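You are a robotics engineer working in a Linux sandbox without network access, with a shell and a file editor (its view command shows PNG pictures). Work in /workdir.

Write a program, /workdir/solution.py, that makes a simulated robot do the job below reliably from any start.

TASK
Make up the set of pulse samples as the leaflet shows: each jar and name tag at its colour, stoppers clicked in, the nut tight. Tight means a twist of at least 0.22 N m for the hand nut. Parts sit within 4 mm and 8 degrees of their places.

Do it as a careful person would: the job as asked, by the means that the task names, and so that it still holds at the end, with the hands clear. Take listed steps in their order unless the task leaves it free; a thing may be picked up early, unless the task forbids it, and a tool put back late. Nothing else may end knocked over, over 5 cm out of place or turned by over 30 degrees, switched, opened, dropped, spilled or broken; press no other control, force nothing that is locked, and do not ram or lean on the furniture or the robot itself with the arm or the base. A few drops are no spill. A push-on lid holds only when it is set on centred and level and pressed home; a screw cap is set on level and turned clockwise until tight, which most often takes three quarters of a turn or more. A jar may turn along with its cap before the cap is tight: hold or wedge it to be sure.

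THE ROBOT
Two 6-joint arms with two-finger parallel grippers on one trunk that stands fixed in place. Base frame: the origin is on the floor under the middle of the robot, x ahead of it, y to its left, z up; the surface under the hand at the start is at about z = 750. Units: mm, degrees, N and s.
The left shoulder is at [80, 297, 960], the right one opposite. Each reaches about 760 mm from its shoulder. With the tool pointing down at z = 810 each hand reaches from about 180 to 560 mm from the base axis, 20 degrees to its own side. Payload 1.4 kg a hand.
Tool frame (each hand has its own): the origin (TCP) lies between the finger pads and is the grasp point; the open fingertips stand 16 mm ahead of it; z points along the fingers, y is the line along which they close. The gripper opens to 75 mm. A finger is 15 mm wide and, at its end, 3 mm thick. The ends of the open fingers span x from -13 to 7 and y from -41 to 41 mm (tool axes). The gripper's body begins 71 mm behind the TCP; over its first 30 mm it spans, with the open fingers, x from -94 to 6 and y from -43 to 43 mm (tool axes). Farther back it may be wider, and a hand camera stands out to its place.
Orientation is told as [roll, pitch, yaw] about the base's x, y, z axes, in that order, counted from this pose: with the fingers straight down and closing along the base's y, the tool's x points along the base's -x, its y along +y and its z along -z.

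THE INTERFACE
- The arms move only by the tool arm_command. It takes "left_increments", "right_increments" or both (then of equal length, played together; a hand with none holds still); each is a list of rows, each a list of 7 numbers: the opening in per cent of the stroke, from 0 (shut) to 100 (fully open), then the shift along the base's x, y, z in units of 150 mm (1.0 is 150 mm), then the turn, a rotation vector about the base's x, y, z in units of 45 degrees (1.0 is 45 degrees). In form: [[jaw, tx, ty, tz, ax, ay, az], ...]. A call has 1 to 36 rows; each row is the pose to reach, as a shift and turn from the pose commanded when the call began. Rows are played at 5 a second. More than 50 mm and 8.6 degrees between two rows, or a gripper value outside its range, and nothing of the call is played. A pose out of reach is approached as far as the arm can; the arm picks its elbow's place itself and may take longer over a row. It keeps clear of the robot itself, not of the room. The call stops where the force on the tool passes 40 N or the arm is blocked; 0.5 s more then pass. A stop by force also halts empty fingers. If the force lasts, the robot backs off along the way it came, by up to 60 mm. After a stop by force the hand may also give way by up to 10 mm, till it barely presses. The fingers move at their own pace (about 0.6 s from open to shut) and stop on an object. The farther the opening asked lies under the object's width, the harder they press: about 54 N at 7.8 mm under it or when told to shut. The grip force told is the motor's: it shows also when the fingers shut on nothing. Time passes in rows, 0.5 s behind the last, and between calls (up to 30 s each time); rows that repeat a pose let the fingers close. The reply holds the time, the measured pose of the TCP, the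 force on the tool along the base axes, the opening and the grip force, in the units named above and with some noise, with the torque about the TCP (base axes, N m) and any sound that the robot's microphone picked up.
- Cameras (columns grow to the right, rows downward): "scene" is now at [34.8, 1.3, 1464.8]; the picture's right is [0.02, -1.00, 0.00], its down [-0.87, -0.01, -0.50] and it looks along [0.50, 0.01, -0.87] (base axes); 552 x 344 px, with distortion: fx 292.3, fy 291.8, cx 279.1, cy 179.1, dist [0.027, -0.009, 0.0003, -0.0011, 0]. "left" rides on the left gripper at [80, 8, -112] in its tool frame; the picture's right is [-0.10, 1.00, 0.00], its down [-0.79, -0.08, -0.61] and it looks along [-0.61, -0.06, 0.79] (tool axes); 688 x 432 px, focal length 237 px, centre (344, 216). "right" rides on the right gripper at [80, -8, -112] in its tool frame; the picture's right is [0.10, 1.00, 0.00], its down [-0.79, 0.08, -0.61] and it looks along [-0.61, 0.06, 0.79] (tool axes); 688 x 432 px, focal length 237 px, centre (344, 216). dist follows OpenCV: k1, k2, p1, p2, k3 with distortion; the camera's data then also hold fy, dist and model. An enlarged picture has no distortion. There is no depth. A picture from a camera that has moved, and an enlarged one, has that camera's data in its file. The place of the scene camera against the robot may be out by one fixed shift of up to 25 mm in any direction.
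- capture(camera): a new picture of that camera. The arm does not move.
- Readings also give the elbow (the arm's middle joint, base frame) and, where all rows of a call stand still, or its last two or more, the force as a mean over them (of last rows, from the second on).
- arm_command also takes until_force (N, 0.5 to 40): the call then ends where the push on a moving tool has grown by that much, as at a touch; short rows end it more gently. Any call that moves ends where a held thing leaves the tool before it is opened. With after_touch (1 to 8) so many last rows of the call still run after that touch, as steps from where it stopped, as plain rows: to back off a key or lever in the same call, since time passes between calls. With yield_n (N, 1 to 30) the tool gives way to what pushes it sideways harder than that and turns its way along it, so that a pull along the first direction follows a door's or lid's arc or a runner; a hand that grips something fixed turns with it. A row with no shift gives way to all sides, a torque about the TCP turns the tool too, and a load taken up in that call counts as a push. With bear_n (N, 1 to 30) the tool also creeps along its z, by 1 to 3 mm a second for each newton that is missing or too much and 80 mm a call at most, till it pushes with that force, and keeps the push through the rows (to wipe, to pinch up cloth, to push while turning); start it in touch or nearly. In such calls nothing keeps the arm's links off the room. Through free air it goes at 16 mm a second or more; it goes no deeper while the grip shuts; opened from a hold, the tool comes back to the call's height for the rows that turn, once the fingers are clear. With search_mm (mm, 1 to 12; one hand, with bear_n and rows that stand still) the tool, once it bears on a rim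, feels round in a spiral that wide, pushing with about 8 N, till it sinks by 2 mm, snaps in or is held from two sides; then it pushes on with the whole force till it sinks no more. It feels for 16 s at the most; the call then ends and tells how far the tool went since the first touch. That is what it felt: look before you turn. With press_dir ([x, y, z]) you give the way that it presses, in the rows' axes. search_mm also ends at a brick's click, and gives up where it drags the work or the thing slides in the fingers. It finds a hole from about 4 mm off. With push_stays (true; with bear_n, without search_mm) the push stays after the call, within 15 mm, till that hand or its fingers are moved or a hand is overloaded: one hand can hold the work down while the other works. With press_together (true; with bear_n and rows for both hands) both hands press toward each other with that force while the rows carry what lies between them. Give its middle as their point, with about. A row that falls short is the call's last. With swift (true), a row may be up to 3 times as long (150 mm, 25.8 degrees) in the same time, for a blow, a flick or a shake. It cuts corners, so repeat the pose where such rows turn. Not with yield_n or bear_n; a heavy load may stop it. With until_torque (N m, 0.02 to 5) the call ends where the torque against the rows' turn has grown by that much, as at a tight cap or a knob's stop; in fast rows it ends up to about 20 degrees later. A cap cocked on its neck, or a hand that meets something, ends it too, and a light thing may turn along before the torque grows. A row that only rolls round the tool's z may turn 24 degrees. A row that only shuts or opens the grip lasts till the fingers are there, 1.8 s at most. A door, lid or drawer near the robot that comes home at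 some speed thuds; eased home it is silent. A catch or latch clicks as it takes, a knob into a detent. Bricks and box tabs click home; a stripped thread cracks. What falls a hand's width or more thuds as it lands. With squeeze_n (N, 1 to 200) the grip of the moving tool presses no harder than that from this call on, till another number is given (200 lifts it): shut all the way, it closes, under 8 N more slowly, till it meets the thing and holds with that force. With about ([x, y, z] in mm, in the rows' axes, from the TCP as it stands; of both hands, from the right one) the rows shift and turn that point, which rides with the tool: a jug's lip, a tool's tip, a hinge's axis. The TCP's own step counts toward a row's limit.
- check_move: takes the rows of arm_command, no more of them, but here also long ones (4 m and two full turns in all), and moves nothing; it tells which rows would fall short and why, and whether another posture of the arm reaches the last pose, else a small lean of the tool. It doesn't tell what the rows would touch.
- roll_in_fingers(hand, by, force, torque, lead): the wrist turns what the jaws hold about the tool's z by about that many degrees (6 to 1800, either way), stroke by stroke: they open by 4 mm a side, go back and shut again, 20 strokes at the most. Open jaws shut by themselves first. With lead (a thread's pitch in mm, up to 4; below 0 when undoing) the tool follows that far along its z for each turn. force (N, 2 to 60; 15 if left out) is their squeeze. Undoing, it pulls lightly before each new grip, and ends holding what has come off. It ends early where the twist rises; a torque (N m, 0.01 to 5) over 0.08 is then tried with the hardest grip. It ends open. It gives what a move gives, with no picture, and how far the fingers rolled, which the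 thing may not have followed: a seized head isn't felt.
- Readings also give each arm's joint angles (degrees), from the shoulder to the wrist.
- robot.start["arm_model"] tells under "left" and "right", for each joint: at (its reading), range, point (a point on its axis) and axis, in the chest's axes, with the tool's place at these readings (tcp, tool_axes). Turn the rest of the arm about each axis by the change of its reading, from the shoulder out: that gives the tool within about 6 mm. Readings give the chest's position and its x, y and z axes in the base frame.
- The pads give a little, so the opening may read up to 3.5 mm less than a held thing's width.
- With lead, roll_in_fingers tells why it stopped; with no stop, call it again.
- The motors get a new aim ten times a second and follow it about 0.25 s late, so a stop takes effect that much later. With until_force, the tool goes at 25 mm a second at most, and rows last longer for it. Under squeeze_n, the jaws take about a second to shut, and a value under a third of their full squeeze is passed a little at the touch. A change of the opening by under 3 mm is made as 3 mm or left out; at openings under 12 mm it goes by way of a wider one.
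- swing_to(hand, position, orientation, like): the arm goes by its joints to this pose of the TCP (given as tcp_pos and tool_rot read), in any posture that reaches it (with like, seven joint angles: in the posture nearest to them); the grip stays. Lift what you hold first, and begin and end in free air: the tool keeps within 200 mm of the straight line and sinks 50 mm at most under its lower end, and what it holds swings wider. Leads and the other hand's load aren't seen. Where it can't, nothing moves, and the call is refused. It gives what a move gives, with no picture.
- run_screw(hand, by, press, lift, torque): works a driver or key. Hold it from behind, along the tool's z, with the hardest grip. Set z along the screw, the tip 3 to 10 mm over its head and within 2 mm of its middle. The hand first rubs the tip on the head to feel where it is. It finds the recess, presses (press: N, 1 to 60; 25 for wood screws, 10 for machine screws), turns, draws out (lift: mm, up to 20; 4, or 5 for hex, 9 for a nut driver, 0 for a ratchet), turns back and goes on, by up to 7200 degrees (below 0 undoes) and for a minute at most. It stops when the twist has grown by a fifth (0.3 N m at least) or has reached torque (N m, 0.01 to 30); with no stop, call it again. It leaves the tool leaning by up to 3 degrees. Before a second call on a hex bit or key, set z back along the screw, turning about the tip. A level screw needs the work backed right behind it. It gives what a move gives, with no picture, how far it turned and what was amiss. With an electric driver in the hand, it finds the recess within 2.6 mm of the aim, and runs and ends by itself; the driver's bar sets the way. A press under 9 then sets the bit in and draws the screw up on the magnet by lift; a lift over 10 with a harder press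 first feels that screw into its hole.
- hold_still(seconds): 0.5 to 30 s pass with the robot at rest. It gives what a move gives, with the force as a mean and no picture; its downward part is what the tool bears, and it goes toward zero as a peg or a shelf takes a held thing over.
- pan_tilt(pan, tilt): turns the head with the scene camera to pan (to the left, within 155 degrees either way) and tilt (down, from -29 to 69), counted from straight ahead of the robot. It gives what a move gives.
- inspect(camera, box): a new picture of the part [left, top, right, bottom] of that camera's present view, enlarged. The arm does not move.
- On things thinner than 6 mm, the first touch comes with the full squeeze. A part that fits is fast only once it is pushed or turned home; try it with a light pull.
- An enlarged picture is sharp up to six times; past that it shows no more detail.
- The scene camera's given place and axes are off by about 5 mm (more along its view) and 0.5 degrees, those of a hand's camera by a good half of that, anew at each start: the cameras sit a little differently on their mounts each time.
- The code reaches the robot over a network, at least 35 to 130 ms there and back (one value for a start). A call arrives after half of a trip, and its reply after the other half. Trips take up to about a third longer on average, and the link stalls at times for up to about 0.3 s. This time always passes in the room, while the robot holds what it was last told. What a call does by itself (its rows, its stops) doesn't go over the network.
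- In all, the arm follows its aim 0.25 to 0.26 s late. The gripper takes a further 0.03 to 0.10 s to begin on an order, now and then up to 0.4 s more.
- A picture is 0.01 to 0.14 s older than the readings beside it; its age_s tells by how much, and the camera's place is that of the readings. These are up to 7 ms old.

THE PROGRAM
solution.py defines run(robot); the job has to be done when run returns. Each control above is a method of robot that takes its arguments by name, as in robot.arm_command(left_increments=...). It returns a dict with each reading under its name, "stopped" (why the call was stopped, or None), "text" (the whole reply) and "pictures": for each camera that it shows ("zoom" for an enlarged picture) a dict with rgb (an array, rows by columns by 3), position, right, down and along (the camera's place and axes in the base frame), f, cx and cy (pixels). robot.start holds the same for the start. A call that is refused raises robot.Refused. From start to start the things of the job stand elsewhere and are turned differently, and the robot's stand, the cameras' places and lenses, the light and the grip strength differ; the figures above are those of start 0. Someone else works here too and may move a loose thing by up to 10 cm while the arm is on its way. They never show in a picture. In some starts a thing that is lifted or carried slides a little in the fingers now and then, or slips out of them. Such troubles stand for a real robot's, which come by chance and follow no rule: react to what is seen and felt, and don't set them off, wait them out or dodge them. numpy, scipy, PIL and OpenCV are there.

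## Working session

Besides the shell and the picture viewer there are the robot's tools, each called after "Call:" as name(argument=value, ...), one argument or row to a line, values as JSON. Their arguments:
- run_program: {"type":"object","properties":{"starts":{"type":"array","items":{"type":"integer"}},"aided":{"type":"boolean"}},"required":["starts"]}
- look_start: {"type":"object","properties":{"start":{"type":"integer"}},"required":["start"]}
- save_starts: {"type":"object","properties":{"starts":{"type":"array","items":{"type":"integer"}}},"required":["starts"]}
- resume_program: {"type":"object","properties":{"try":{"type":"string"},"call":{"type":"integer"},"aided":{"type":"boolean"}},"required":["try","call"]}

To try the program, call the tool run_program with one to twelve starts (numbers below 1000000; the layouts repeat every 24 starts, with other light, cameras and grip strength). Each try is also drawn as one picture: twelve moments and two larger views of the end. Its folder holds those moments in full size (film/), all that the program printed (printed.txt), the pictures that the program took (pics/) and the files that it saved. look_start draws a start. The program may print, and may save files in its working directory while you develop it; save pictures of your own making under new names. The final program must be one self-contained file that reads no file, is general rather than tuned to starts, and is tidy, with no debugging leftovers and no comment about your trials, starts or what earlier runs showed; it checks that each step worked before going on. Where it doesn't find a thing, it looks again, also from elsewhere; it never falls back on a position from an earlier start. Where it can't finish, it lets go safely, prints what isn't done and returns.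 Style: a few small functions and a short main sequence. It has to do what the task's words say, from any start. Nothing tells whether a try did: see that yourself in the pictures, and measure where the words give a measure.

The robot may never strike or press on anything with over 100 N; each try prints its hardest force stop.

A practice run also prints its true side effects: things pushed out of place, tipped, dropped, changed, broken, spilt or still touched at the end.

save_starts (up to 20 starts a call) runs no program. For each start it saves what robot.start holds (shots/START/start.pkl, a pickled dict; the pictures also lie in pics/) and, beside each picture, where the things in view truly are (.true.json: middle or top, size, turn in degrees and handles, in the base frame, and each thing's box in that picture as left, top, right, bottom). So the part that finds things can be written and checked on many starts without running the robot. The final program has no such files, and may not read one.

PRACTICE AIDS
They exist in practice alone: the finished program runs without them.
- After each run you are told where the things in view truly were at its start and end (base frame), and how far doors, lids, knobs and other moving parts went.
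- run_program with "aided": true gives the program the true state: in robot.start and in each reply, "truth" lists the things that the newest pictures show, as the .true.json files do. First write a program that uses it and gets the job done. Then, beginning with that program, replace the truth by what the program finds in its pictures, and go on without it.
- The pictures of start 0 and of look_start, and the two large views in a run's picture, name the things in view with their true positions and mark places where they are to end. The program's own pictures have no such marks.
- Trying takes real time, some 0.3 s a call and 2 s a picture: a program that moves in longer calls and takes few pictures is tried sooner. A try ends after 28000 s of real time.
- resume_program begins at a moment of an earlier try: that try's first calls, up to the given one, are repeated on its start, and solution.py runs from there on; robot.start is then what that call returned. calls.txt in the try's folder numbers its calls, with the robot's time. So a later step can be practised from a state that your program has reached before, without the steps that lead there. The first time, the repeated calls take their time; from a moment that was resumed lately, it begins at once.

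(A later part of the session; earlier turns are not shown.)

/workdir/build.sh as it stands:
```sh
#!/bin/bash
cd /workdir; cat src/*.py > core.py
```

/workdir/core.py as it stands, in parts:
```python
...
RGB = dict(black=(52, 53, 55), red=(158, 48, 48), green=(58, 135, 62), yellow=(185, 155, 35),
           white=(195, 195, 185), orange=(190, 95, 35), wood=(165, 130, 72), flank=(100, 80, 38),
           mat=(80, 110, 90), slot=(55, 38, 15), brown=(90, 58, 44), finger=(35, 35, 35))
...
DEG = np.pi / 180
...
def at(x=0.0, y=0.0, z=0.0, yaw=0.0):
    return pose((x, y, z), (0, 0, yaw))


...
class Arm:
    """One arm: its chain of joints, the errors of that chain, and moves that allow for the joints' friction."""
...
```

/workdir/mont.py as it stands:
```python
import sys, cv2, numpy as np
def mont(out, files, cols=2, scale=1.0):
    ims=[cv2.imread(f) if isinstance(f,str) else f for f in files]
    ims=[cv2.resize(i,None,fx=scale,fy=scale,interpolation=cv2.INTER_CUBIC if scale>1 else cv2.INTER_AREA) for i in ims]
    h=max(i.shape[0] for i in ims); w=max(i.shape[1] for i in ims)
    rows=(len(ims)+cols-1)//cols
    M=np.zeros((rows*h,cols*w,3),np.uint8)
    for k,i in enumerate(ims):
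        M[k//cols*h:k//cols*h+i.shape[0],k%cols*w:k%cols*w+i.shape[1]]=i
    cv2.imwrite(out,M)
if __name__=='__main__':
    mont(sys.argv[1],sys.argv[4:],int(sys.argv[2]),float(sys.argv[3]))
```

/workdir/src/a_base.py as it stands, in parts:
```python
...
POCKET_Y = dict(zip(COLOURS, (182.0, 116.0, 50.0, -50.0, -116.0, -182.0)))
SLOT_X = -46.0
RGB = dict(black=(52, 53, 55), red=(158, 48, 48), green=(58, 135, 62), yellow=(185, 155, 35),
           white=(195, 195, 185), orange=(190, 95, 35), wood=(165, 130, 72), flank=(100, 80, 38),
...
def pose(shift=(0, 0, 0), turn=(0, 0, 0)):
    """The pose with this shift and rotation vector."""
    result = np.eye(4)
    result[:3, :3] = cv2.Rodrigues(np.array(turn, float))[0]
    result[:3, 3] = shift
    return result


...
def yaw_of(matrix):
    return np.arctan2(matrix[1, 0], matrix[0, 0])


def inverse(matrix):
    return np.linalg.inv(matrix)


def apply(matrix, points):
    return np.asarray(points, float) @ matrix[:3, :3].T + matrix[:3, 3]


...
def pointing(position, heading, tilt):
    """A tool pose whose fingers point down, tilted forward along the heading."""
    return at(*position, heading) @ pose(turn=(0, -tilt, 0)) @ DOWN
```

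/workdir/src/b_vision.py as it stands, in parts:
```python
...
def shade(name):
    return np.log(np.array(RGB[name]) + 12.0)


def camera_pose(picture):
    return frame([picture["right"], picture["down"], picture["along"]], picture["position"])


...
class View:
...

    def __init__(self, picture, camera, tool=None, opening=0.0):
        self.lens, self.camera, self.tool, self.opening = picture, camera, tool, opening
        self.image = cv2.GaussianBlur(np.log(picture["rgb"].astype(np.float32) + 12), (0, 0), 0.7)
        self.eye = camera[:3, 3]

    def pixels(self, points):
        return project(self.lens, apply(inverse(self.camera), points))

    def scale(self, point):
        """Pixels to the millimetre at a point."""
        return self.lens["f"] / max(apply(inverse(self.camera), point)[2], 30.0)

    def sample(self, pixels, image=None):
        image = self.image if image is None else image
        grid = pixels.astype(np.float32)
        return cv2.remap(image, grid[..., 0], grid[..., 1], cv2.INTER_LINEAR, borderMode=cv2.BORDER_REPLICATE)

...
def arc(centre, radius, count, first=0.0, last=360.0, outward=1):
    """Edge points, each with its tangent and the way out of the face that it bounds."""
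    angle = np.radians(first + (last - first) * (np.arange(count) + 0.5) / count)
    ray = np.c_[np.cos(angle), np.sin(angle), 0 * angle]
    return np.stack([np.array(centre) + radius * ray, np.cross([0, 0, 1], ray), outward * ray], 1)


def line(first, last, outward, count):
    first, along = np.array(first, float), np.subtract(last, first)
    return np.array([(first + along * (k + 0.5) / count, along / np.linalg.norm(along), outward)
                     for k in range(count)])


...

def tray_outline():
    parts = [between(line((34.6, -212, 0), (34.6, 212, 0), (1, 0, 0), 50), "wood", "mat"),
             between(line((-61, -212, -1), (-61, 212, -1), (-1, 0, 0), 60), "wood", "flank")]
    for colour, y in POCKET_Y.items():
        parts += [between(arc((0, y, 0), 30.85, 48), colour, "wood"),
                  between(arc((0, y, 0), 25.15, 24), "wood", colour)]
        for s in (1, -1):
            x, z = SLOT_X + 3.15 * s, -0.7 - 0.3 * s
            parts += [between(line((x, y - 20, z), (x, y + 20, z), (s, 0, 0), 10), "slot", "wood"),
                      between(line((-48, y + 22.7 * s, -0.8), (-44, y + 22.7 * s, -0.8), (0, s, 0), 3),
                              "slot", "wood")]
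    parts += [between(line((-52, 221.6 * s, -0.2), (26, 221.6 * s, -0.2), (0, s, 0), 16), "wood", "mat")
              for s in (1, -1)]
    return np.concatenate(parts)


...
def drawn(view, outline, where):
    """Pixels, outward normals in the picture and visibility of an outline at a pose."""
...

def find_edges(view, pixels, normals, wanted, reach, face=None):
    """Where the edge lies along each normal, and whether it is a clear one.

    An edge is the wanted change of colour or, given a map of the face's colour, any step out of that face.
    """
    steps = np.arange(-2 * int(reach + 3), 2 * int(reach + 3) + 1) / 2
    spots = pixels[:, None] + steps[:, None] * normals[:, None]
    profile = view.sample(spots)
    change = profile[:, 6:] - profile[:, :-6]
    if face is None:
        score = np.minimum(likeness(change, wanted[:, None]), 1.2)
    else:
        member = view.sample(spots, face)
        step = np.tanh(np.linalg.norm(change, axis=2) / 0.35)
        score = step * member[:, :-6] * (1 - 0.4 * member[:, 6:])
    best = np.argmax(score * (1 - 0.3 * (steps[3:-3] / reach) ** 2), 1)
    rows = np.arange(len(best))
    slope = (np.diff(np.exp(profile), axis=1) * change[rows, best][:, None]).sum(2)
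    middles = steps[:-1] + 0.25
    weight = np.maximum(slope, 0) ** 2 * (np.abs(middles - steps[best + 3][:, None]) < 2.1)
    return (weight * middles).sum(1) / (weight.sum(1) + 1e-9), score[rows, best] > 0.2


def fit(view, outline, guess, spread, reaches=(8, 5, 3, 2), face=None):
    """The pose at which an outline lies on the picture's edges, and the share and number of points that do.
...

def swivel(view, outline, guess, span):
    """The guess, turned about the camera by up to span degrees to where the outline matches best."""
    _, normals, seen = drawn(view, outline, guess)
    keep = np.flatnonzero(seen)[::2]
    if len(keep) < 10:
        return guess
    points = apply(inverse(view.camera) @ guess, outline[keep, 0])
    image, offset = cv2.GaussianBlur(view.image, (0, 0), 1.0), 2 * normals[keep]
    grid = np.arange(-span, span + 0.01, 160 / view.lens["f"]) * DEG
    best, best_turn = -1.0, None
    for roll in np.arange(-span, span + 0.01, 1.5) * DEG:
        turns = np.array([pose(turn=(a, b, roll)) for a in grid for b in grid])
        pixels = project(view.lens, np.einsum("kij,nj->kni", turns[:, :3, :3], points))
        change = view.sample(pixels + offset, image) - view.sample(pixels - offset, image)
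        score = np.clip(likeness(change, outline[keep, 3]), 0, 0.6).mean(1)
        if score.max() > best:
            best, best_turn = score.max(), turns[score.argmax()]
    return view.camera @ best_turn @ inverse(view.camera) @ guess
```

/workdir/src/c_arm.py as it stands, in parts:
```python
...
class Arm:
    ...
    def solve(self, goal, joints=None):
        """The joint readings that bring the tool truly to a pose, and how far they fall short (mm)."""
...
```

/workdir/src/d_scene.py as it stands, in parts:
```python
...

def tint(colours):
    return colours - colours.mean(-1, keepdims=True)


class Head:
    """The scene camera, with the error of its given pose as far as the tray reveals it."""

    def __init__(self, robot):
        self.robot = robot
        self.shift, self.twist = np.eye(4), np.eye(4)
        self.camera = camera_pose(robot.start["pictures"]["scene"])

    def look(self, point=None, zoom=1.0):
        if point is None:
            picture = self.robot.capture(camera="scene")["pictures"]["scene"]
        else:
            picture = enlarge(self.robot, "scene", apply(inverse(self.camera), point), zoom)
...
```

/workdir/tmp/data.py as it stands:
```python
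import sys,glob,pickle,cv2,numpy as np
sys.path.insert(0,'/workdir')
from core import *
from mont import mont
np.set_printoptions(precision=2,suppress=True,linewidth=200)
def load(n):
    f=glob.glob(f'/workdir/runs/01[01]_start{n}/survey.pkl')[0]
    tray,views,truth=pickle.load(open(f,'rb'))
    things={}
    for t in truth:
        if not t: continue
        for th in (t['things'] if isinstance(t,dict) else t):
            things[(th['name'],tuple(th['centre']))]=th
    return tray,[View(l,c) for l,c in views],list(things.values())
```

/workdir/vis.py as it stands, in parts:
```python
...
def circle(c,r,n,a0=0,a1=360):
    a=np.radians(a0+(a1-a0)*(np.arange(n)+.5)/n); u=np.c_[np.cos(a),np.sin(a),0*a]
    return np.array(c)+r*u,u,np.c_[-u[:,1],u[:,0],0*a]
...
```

View /workdir/tmp/m.png

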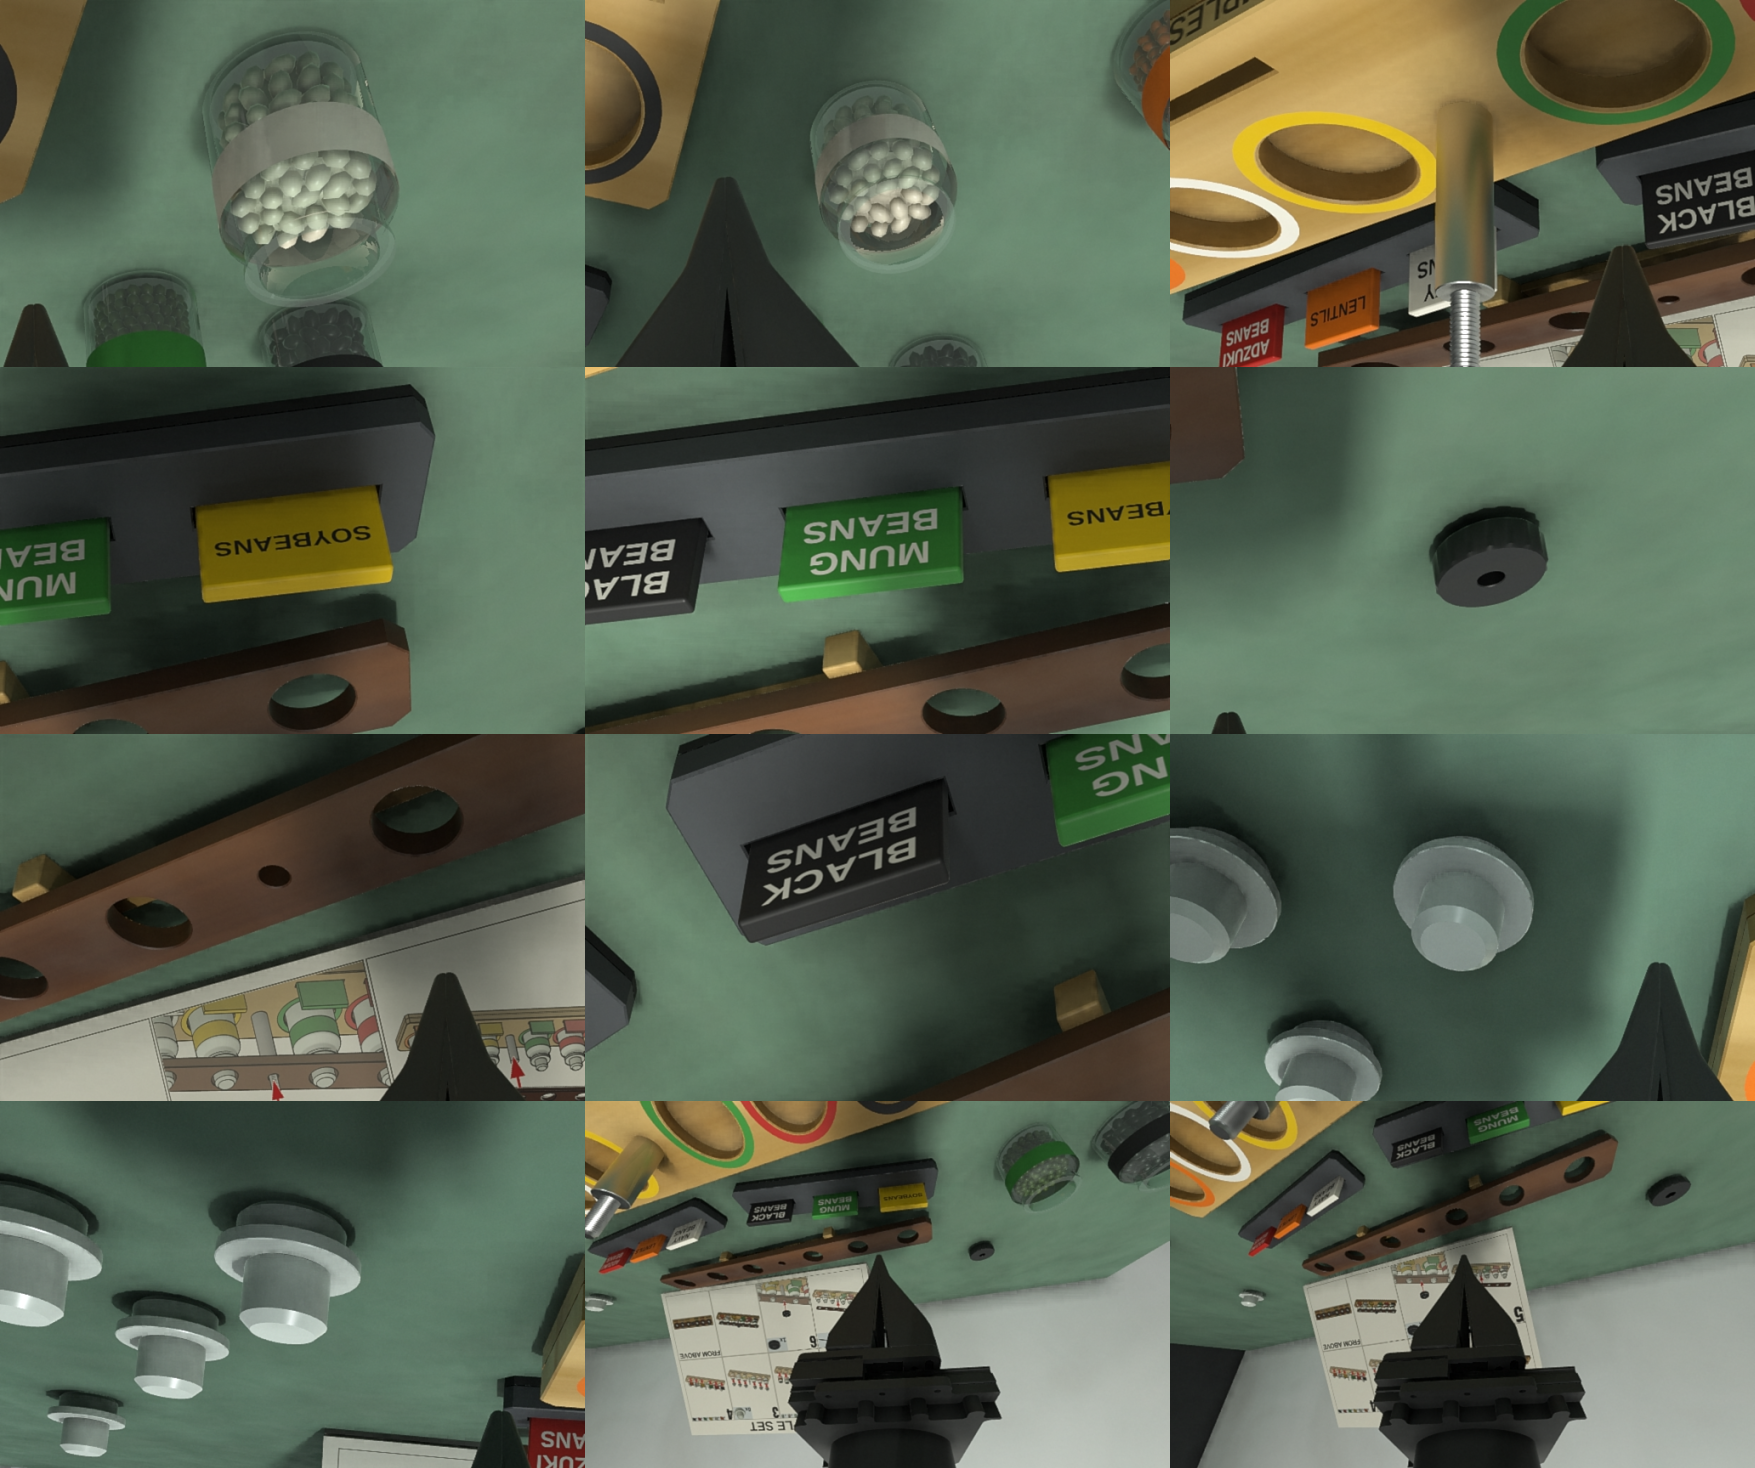

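```bash
cd /workdir/tmp; cat >> data.py <<'EOF'
class Fake:
    def __init__(s,n=0): s.start=pickle.load(open(f'/workdir/shots/{n}/start.pkl','rb'))
EOF
cat > a.py <<'EOF'
from data import *
import time
a=Arm(Fake(),'left')
print(np.degrees(a.limits)); 
Hi=inverse(a.home)
print('points in tool',apply(Hi,a.points)); print('axes in tool',a.axes@a.home[:3,:3]); print(a.points,np.degrees(a.zero))
t=time.time()
for yc in (140,60,0):
  for z in (860,840):
    for tilt in (0,10):
      out=[]
      for hd in range(-130,91,20):
        g=at(460,yc,z)@pose(turn=np.cross([0,0,-1],[400,yc-300,0])/np.hypot(400,yc-300)*tilt*DEG)@pointing((0,0,0),hd*DEG,0)
        q,s=a.solve(g); out.append(f'{hd}:{np.degrees(q[2]):.0f}/{np.degrees(q[5]):.0f}' if s<.1 else f'{hd}:x{s:.0f}')
      print(yc,z,tilt,' '.join(out))
print((time.time()-t)/144)
EOF
python3 a.py
```

```text
[[-148.  173.]
 [ -88.  118.]
 [   2.  175.]
 [ -88.   88.]
 [   2.  178.]
 [-118.  118.]]
points in tool [[ 245.94   45.73   48.18]
 [ 226.13   42.66    7.31]
 [ 204.53   40.55 -255.76]
 [ -44.03    0.34 -240.31]
 [ -82.92   -6.33 -166.25]
 [ -43.99   -0.07 -131.01]]
axes in tool [[ 0.   -0.    1.  ]
 [-0.16  0.99  0.  ]
 [-0.16  0.99  0.  ]
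 [-0.16  0.99  0.  ]
 [-0.99 -0.16  0.  ]
 [-0.   -0.   -1.  ]]
[[  60.12  300.08  919.1 ]
 [  79.82  296.67  960.  ]
 [ 100.82  293.16 1223.1 ]
 [ 349.1   251.16 1208.  ]
 [ 388.1   244.54 1134.  ]
 [ 349.3   251.26 1098.7 ]] [  9.59   4.63 102.58  72.71  90.29   9.18]
140 860 0 -130:84/-102 -110:78/-82 -90:72/-63 -70:66/-44 -50:62/-26 -30:60/-7 -10:60/11 10:63/29 30:67/48 50:73/66 70:79/86 90:85/106
140 860 10 -130:98/-102 -110:93/-82 -90:88/-63 -70:84/-44 -50:80/-26 -30:78/-7 -10:79/11 10:81/29 30:84/47 50:89/66 70:94/86 90:99/106
140 840 0 -130:86/-102 -110:80/-82 -90:75/-63 -70:69/-44 -50:65/-26 -30:63/-7 -10:63/11 10:65/29 30:70/48 50:76/66 70:81/86 90:87/106
140 840 10 -130:100/-102 -110:95/-82 -90:90/-63 -70:86/-44 -50:83/-26 -30:81/-7 -10:81/11 10:83/29 30:87/47 50:91/66 70:96/86 90:101/106
60 860 0 -130:66/-94 -110:58/-74 -90:50/-55 -70:41/-36 -50:34/-17 -30:32/1 -10:35/19 10:42/38 30:51/56 50:59/76 70:67/96 90:73/116
60 860 10 -130:84/-93 -110:78/-74 -90:72/-54 -70:67/-36 -50:63/-17 -30:62/1 -10:64/19 10:67/38 30:73/56 50:79/75 70:85/95 90:90/116
60 840 0 -130:69/-94 -110:61/-74 -90:53/-55 -70:46/-36 -50:40/-17 -30:38/1 -10:40/19 10:47/38 30:54/56 50:62/76 70:70/96 90:76/116
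60 840 10 -130:86/-93 -110:80/-74 -90:75/-54 -70:70/-36 -50:66/-17 -30:65/1 -10:67/19 10:70/38 30:75/56 50:81/75 70:87/95 90:92/116
0 860 0 -130:43/-88 -110:25/-68 -90:x8 -70:x18 -50:x18 -30:x18 -10:x19 10:x28 30:x14 50:39/82 70:51/102 90:x16
0 860 10 -130:68/-88 -110:61/-68 -90:53/-49 -70:46/-30 -50:41/-12 -30:40/6 -10:44/25 10:51/43 30:58/62 50:66/82 70:73/102 90:x15
0 840 0 -130:47/-88 -110:33/-68 -90:x4 -70:x9 -50:x12 -30:x12 -10:x13 10:x20 30:26/62 50:43/82 70:54/102 90:x16
0 840 10 -130:71/-88 -110:64/-68 -90:56/-49 -70:50/-30 -50:46/-12 -30:45/6 -10:48/25 10:54/43 30:61/62 50:69/82 70:76/102 90:x15
0.001498897870381673
```

```bash
cd /workdir && python3 - <<'EOF'
import re
s=open('src/b_vision.py').read()
s=s.replace('''def camera_pose(picture):''','''def tint(colours):
    return colours - colours.mean(-1, keepdims=True)


def log_colour(picture):
    return cv2.GaussianBlur(np.log(picture["rgb"].astype(np.float32) + 12), (0, 0), 0.7)


def balance_of(picture):
    """What has to be added to a picture's log colour to give the mat its proper colour."""
    offsets = shade("mat") - log_colour(picture)[::4, ::4].reshape(-1, 3)
    greenish = offsets[np.abs(tint(offsets) @ [1, -1, 0]) < 0.16]
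    return np.median(greenish, 0) if len(greenish) > 100 else np.zeros(3)


def camera_pose(picture):''')
s=s.replace('''    def __init__(self, picture, camera, tool=None, opening=0.0):
        self.lens, self.camera, self.tool, self.opening = picture, camera, tool, opening
        self.image = cv2.GaussianBlur(np.log(picture["rgb"].astype(np.float32) + 12), (0, 0), 0.7)
        self.eye = camera[:3, 3]
''','''    def __init__(self, picture, camera, balance=0.0, tool=None, opening=0.0):
        self.lens, self.camera, self.tool, self.opening = picture, camera, tool, opening
        self.image = (log_colour(picture) + balance).astype(np.float32)
        self.eye, self.faces = camera[:3, 3], {}

    def face(self, colour):
        """A map of how far each pixel has this colour, in light or in shade."""
        if colour not in self.faces:
            seen, wanted = tint(self.image), tint(shade(colour)).astype(np.float32)
            light = self.image.mean(-1) - shade("mat").mean()
            if colour in ("black", "white"):
                level = (light + 0.3) * (1 if colour == "white" else -1)
                member = np.exp(-((seen - wanted) ** 2).sum(-1) / 0.018) / (1 + np.exp(-level / 0.08))
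            else:
                along = seen @ wanted / (wanted @ wanted)
                across = ((seen - along[..., None] * wanted) ** 2).sum(-1) / (wanted @ wanted)
                member = np.exp(-across / 0.08) * np.clip((along - 0.45) / 0.25, 0, 1)
            self.faces[colour] = member.astype(np.float32)
        return self.faces[colour]
''')
open('src/b_vision.py','w').write(s)
s=open('src/d_scene.py').read()
s=s.replace('''def tint(colours):
    return colours - colours.mean(-1, keepdims=True)


''','')
open('src/d_scene.py','w').write(s)
EOF
./build.sh; cd tmp; sed -i 's/\[View(l,c) for l,c in views\]/[View(l,c,balance_of(views[0][0])) for l,c in views]/' data.py
cat > a.py <<'EOF'
from data import *
# colour statistics at true places (offset from the stoppers' silhouettes is ignored: search best shift on the bar/tags)
S={}
for n in range(24,48):
    tray,views,th=load(n)
    def best(p):
        return min(views[1:],key=lambda v:np.abs((v.pixels(np.array(p,float))-[276,172])/[276,172]).max())
    # shift: white patches
    st=[np.array(t['centre'])+[0,0,14] for t in th if 'stopper' in t['name']]
    g=np.stack(np.meshgrid(np.arange(-30,31.),np.arange(-30,31.),[0],indexing='ij'),-1)[:,:,0]
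    sc=0
    for p in st:
        v=best(p); sc=sc+cv2.GaussianBlur(v.sample(v.pixels(p-[0,0,12]+g)).mean(-1),(0,0),9)
    i=np.unravel_index(sc.argmax(),sc.shape); off=g[i]
    for t in th:
        p=np.array(t['centre'])+off; v=best(p); d=v.eye-p; a=np.arctan2(d[1],d[0]); c=t['name'].split()[0]
        if 'jar' in t['name']:
            an=a+np.radians([-30,-15,0,15,30]); P=p+np.c_[22.5*np.cos(an),22.5*np.sin(an),0*an+6.5]; k='jar '+c
        elif 'tag' in t['name']:
            P=p+np.array([[-2.5,y,14] for y in (-15,-8,0,8,15)]); k='tag '+c
        elif 'bar' in t['name']: P=p+np.array([[0,y,5] for y in (-83,-22,22,83,149)]); k='bar'
        else: P=p+np.array([[0,y,15] for y in (-3,0,3)]); k='stopper'
        S.setdefault(k,[]).append(np.median(v.sample(v.pixels(P)[None])[0],0))
    print(n,off[:2],balance_of(views[0].lens),end=' | ')
print()
for k in sorted(S):
    a=np.array(S[k]); print(k,'rgb',(np.exp(np.median(a,0))-12).round(),'tint',np.median(tint(a),0),'sd',tint(a).std(0),'light',np.percentile(a.mean(1)-shade('mat').mean(),[5,50,95]))
for c in RGB: print(c,tint(shade(c)),end=' ')
EOF
python3 a.py
```

```text
24 [ 4. 13.] [0.16 0.25 0.22] | 25 [17. -3.] [-0.16 -0.09 -0.1 ] | 26 [-1. 10.] [-0.    0.02 -0.09] | 27 [11. -5.] [0.19 0.27 0.22] | 28 [3. 9.] [0.14 0.23 0.18] | 29 [ 1. 15.] [0.04 0.14 0.15] | 30 [  0. -18.] [0.1  0.2  0.14] | 31 [19. 11.] [ 0.02  0.07 -0.01] | 32 [-1. -6.] [0.18 0.24 0.23] | 33 [30.  4.] [0.09 0.17 0.16] | 34 [11.  6.] [0.13 0.17 0.13] | 35 [1. 4.] [0.13 0.19 0.15] | 36 [  7. -10.] [0.11 0.18 0.14] | 37 [-4. -8.] [-0.    0.08  0.05] | 38 [ 9. 15.] [-0.03  0.02 -0.03] | 39 [ 2. 18.] [0.17 0.24 0.16] | 40 [  6. -10.] [0.07 0.11 0.05] | 41 [11.  2.] [-0.04  0.   -0.  ] | 42 [-1.  5.] [0.08 0.17 0.12] | 43 [ 8. -1.] [0.06 0.16 0.15] | 44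 [11.  6.] [ 0.11  0.11 -0.01] | 45 [-17.   8.] [0.2  0.22 0.16] | 46 [ -3. -12.] [-0.02  0.08  0.07] | 47 [-3. -7.] [-0.01  0.06  0.01] | 
bar rgb [79. 65. 52.] tint [ 0.18  0.01 -0.18] sd [0.05 0.02 0.03] light [-0.42 -0.31 -0.22]
jar black rgb [23. 28. 26.] tint [-0.07  0.06  0.01] sd [0.01 0.01 0.01] light [-1.09 -1.02 -0.84]
jar green rgb [35. 78. 36.] tint [-0.24  0.45 -0.21] sd [0.05 0.08 0.04] light [-0.68 -0.57 -0.43]
jar orange rgb [117.  67.  22.] tint [ 0.59  0.12 -0.71] sd [0.12 0.02 0.14] light [-0.58 -0.39 -0.29]
jar red rgb [71. 32. 26.] tint [ 0.42 -0.15 -0.27] sd [0.21 0.09 0.12] light [-0.84 -0.66 -0.29]
jar white rgb [111. 127. 111.] tint [-0.04  0.08 -0.04] sd [0.01 0.01 0.01] light [0.   0.2  0.39]
jar yellow rgb [120. 114.  21.] tint [ 0.49  0.44 -0.93] sd [0.12 0.07 0.19] light [-0.32 -0.24 -0.1 ]
stopper rgb [187. 212. 196.] tint [-0.05  0.06 -0.01] sd [0.02 0.02 0.  ] light [0.59 0.7  0.78]
tag black rgb [46. 53. 49.] tint [-0.05  0.06 -0.02] sd [0.02 0.03 0.01] light [-0.94 -0.54 -0.25]
tag green rgb [ 63. 123.  64.] tint [-0.21  0.39 -0.18] sd [0.04 0.09 0.06] light [-0.5  -0.13  0.04]
tag orange rgb [165.  94.  27.] tint [ 0.69  0.15 -0.84] sd [0.2  0.06 0.24] light [-0.4  -0.14  0.19]
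tag red rgb [134.  52.  45.] tint [ 0.6  -0.22 -0.37] sd [0.16 0.09 0.08] light [-0.47 -0.24 -0.12]
tag white rgb [166. 182. 164.] tint [-0.02  0.06 -0.04] sd [0.02 0.02 0.01] light [0.1  0.56 0.83]
tag yellow rgb [159. 148.  26.] tint [ 0.57  0.49 -1.06] sd [0.23 0.15 0.37] light [-0.4  -0.05  0.35]
black [-0.02 -0.    0.03] red [ 0.69 -0.35 -0.35] green [-0.27  0.48 -0.21] yellow [ 0.53  0.37 -0.9 ] white [ 0.02  0.02 -0.03] orange [ 0.7   0.06 -0.76] wood [ 0.32  0.1  -0.42] flank [ 0.33  0.14 -0.47] mat [-0.13  0.15 -0.03] slot [ 0.4   0.11 -0.51] brown [ 0.33 -0.05 -0.27] finger [0. 0. 0.] 
```

```bash
cd /workdir && python3 - <<'EOF'
s=open('src/a_base.py').read()
a=s.index('RGB = dict'); b=s.index('DOWN =')
s=s[:a]+'''RGB = dict(black=(52, 53, 55), red=(150, 50, 46), green=(62, 128, 62), yellow=(185, 152, 32),
           white=(195, 195, 190), orange=(190, 95, 35), wood=(165, 130, 72), flank=(100, 80, 38),
           mat=(85, 103, 91), slot=(55, 38, 15), brown=(92, 66, 56), finger=(35, 35, 35))
'''+s[b:]
open('src/a_base.py','w').write(s)
s=open('src/b_vision.py').read()
s=s.replace("greenish = offsets[np.abs(tint(offsets) @ [1, -1, 0]) < 0.16]","greenish = offsets[np.abs(offsets @ [1, -1, 0] - 0.06) < 0.13]")
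a=s.index('            if colour in ("black", "white"):'); b=s.index('            self.faces[colour] = member')
s=s[:a]+'''            if colour == "black":
                member = np.exp(-((seen - wanted) ** 2).sum(-1) / 0.03) * np.clip((-0.2 - light) / 0.25, 0, 1)
            elif colour == "white":
                member = np.exp(-((seen - wanted) ** 2).sum(-1) / 0.01) * np.clip((0.4 + light) / 0.25, 0, 1)
            else:
                along = seen @ wanted / (wanted @ wanted)
                across = ((seen - along[..., None] * wanted) ** 2).sum(-1) / (wanted @ wanted + 0.1)
                member = np.exp(-across / 0.06) * np.interp(along, [0.5, 0.7, 1.8, 2.2], [0, 1, 1, 0])
'''+s[b:]
s=s.replace('''def tray_outline():''','''def flanks(radius, low, high, eye):
    """The two upright edges of a cylinder as an eye sees it."""
    toward, spread = np.arctan2(eye[1], eye[0]), np.arccos(min(radius / np.hypot(*eye[:2]), 1))
    rays = [np.array([np.cos(angle), np.sin(angle), 0]) for angle in (toward - spread, toward + spread)]
    return np.concatenate([line(radius * ray + [0, 0, low], radius * ray + [0, 0, high], ray, int(high - low) // 2 + 1)
                           for ray in rays])


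def turned_outline(profile, eye):
    """The silhouette of a turned body, whose profile is a list of (radius, height) from foot to top."""
    corners = np.array([(0, 0), *profile, (0, profile[-1][1])], float)
    steps = np.diff(corners, axis=0)
    normals = steps[:, ::-1] * [1, -1] / np.linalg.norm(steps, axis=1)[:, None]
    parts = [flanks(r, low + 0.5, high - 0.5, eye) for (r, low), (s, high) in zip(profile, profile[1:]) if r == s]
    for (radius, height), (outward, upward) in zip(profile, normals[:-1] + normals[1:]):
        parts.append(arc((0, 0, height), radius, int(3 * radius), outward=outward))
        parts[-1][:, 2, 2] = upward
    edges = np.concatenate(parts)
    beside = edges[:, 0] + 0.25 * edges[:, 2]
    rays = (beside - eye) / np.linalg.norm(beside - eye, axis=1)[:, None]
    spots = beside + np.arange(-35, 35, 0.5)[:, None, None] * rays
    inside = np.hypot(spots[..., 0], spots[..., 1]) < np.interp(spots[..., 2], *corners[1:-1].T[::-1], 0, 0)
    return edges[~inside.any(0)]


def block_outline(low, high, eye, corner):
    """The silhouette of a block between two corners, without the ends of its edges."""
    bounds, parts = np.array([low, high], float), []
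    facing = [eye < bounds[0], eye > bounds[1]]
    for axis, (a, b) in enumerate(((1, 2), (0, 2), (0, 1))):
        length = high[axis] - low[axis] - 2 * corner
        for i, j in np.ndindex(2, 2):
            if facing[i][a] != facing[j][b] and length > 0:
                ends, outward = bounds + [[corner], [-corner]], np.zeros(3)
                ends[:, a], ends[:, b], outward[[a, b]] = bounds[i, a], bounds[j, b], (2 * i - 1, 2 * j - 1)
                parts.append(line(*ends, outward, int(2.5 * length ** 0.6)))
    return np.concatenate(parts)


def tray_outline():''')
s=s.replace('''        member = view.sample(spots, face)
        step = np.tanh(np.linalg.norm(change, axis=2) / 0.35)
        score = step * member[:, :-6] * (1 - 0.4 * member[:, 6:])
''','''        member = view.sample(spots, face)
        score = stepping_out(change, member[:, :-6], member[:, 6:])
''')
s=s.replace('''def find_edges(''','''def stepping_out(change, inner, outer):
    """How well a change of colour fits the edge of a face, given how far either side has the face's colour."""
    return np.tanh(np.sqrt((change ** 2).sum(-1) + 5 * (tint(change) ** 2).sum(-1)) / 0.45) * inner * (1 - 0.5 * outer)


def find_edges(''')
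s=s.replace('''def swivel(''','''def best_of(view, outline, face, poses):
    """The one of these poses at which an outline best bounds a face, and its score."""
    middle = poses[len(poses) // 2]
    _, normals, seen = drawn(view, outline, middle)
    if seen.sum() < 10:
        return middle, 0.0
    keep = np.flatnonzero(seen)[::seen.sum() // 80 + 1]
    pixels = view.pixels(np.einsum("kij,nj->kni", poses[:, :3, :3], outline[keep, 0]) + poses[:, None, :3, 3])
    offset = normals[keep] * max(1.7, 1.3 * view.scale(middle[:3, 3]))
    inner, outer = pixels - offset, pixels + offset
    score = stepping_out(view.sample(outer) - view.sample(inner), view.sample(inner, face), view.sample(outer, face))
    return poses[score.mean(1).argmax()], score.mean(1).max()


def around(guess, xs=(0,), ys=(0,), zs=(0,), turns=((0, 0, 0),)):
    """Poses on a grid round a guess, in its own axes."""
    shifts = np.stack(np.meshgrid(xs, ys, zs, indexing="ij"), -1).reshape(-1, 3)
    poses = np.repeat([pose(turn=turn) for turn in turns], len(shifts), 0)
    poses[:, :3, 3] = np.tile(shifts, (len(turns), 1))
    return guess @ poses


def span(half, step):
    return np.arange(-(half // step), half // step + 1) * step


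def swivel(''')
s=s.replace("def swivel(view, outline, guess, span):","def swivel(view, outline, guess, reach):").replace("by up to span degrees","by up to reach degrees").replace("np.arange(-span, span + 0.01, 160 / view.lens[\"f\"])","span(reach, 160 / view.lens[\"f\"])").replace("np.arange(-span, span + 0.01, 1.5)","span(reach, 1.5)")
open('src/b_vision.py','w').write(s)
EOF
cat > src/b_z_parts.py <<'EOF'
# ---------------------------------------------------------------- the parts

def solid(where, half_x, half_y, radius, top):
    """An obstacle: an upright block with round corners that reaches up to top over a pose."""
    return [*where[:2, 3], yaw_of(where), half_x, half_y, radius, where[2, 3] + top]


class Part:
    """A part of the set. Its class tells its shape, how it is held and how it is fitted."""

    round = True
    roughly = (0,)  # turns (degrees) to try when looking for it

    def __init__(self, name, colour, home):
        self.name, self.colour, self.home = name, colour, home
        self.pose, self.done = None, False

    def outline(self, eye, held):
        return turned_outline(self.profile, eye)

    def solids(self, where):
        return [solid(where, 0, 0, radius, top) for radius, top in self.tiers]

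    def locate(self, view, poses, spread, held=False):
        """Its pose in a view, starting from the best of these poses, and a score for how clear it is."""
        face, where = view.face(self.colour), poses[len(poses) // 2]
        where, _ = best_of(view, self.outline(apply(inverse(where), view.eye), held), face, poses)
        outline = self.outline(apply(inverse(where), view.eye), held)
        pixel = view.scale(where[:3, 3])
        where, _, _ = fit(view, outline, where, spread, (2 + 1.5 * pixel, 2 + 0.6 * pixel, 2), face)
        return where, best_of(view, outline, face, where[None])[1]

    def find(self, view, guess, reach):
        """Its pose and score where it stands within reach of a guess."""
        poses = around(guess, span(reach, 2), span(reach, 2), turns=[(0, 0, turn * DEG) for turn in self.roughly])
        return self.locate(view, poses, (5, 5, 0.3, 0.05, 0.05, 0.01 if self.round else 5))


class Jar(Part):
    tiers, width, height, foot = ((22.5, 50), (18, 62)), 45, 62, 0

    def outline(self, eye, held):
        toward = np.arctan2(eye[1], eye[0]) / DEG
        rims = [arc((0, 0, height), 22.5, 36, toward - 72, toward + 72) for height in (29.5, 45.4)]
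        rims[0][:, 2], rims[1][:, 2] = (0, 0, -1), (0, 0, 1)
        return np.concatenate([*rims, flanks(22.5, 30.5, 44.4, eye), flanks(22.5, 31, 44, eye)])


class Stopper(Part):
    profile = ((12.5, 0), (14.1, 2), (14.1, 9), (18.5, 9), (18.5, 13), (10.8, 13), (10.8, 27), (8.3, 30))
    tiers, width, height, foot = ((18.5, 13), (10.8, 30)), 21.6, 30, 0


class Nut(Part):
    profile = ((10, 0), (10, 4), (16, 4), (16, 14))
    tiers, width, height, foot = ((16, 14),), 32, 14, 0


class Tag(Part):
    round, roughly = False, (-8, 0, 8)
    width, height, foot = 44, 36, 4

    def outline(self, eye, held):
        edges = block_outline((-2.5, -22, 0 if held else 14), (2.5, 22, 36), eye, 1)
        return edges if held else edges[edges[:, 0, 2] > 14.1]

    def solids(self, where):
        return [solid(where, 2.5, 22, 0, 36)]


class Bar(Part):
    round, roughly = False, (-1, 0, 1)
    width, height, foot = 40, 10, 14

    def outline(self, eye, held):
        holes = [arc((0, y, 10), 13.4, 24, outward=-1) for y in POCKET_Y.values()]
        return np.concatenate([block_outline((-20, -212, 0), (20, 212, 10), eye, 7), *holes,
                               arc((0, 0, 10), 4.9, 16, outward=-1)])

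    def solids(self, where):
        return [solid(where, 20, 212, 0, 10)]


EOF
./build.sh; cd tmp; cat >> data.py <<'EOF'
def overlay(view,part,where,held=False,size=260,mm=50,text=''):
    im=view.lens['rgb'][...,::-1].copy()
    c=view.pixels(apply(where,(0,0,part.height/2))); s=view.scale(where[:3,3]); k=size/(2*mm*s)
    M=np.array([[k,0,size/2-k*c[0]],[0,k,size/2-k*c[1]]]); out=cv2.warpAffine(im,M,(size,size),flags=cv2.INTER_CUBIC)
    px,n,seen=drawn(view,part.outline(apply(inverse(where),view.eye),held),where)
    for p,ok in zip(px*k+M[:,2],seen): cv2.circle(out,tuple(int(round(x*8)) for x in p),6,(255,0,255) if ok else (255,255,0),-1,cv2.LINE_AA,3)
    cv2.putText(out,text,(2,12),0,0.42,(255,255,255),1,cv2.LINE_AA)
    return out
EOF
cat > a.py <<'EOF'
from data import *
import time
ims=[]
for n in (24,33,42):
    tray,views,th=load(n)
    def best(p):
        return min(views[1:],key=lambda v:np.abs((v.pixels(np.array(p,float))-[276,172])/[276,172]).max())
    for t in th:
        c=t['name'].split()[0]; p=np.array(t['centre']); p[2]=t['foot_top_z'][0]
        P=Jar('',c,0) if 'jar' in t['name'] else Tag('',c,0) if 'tag' in t['name'] else Bar('','brown',0) if 'bar' in t['name'] else Stopper('','white',0)
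        t0=time.time(); v=best(p); w,s=P.find(v,at(*p),34)
        ims.append(overlay(v,P,w,size=200,mm=45,text=f'{s:.2f} {(w[:2,3]-p[:2]).round(1)} {time.time()-t0:.2f}s'))
mont('m.png',ims,10,1)
EOF
python3 a.py
```

```text
(no output)
```

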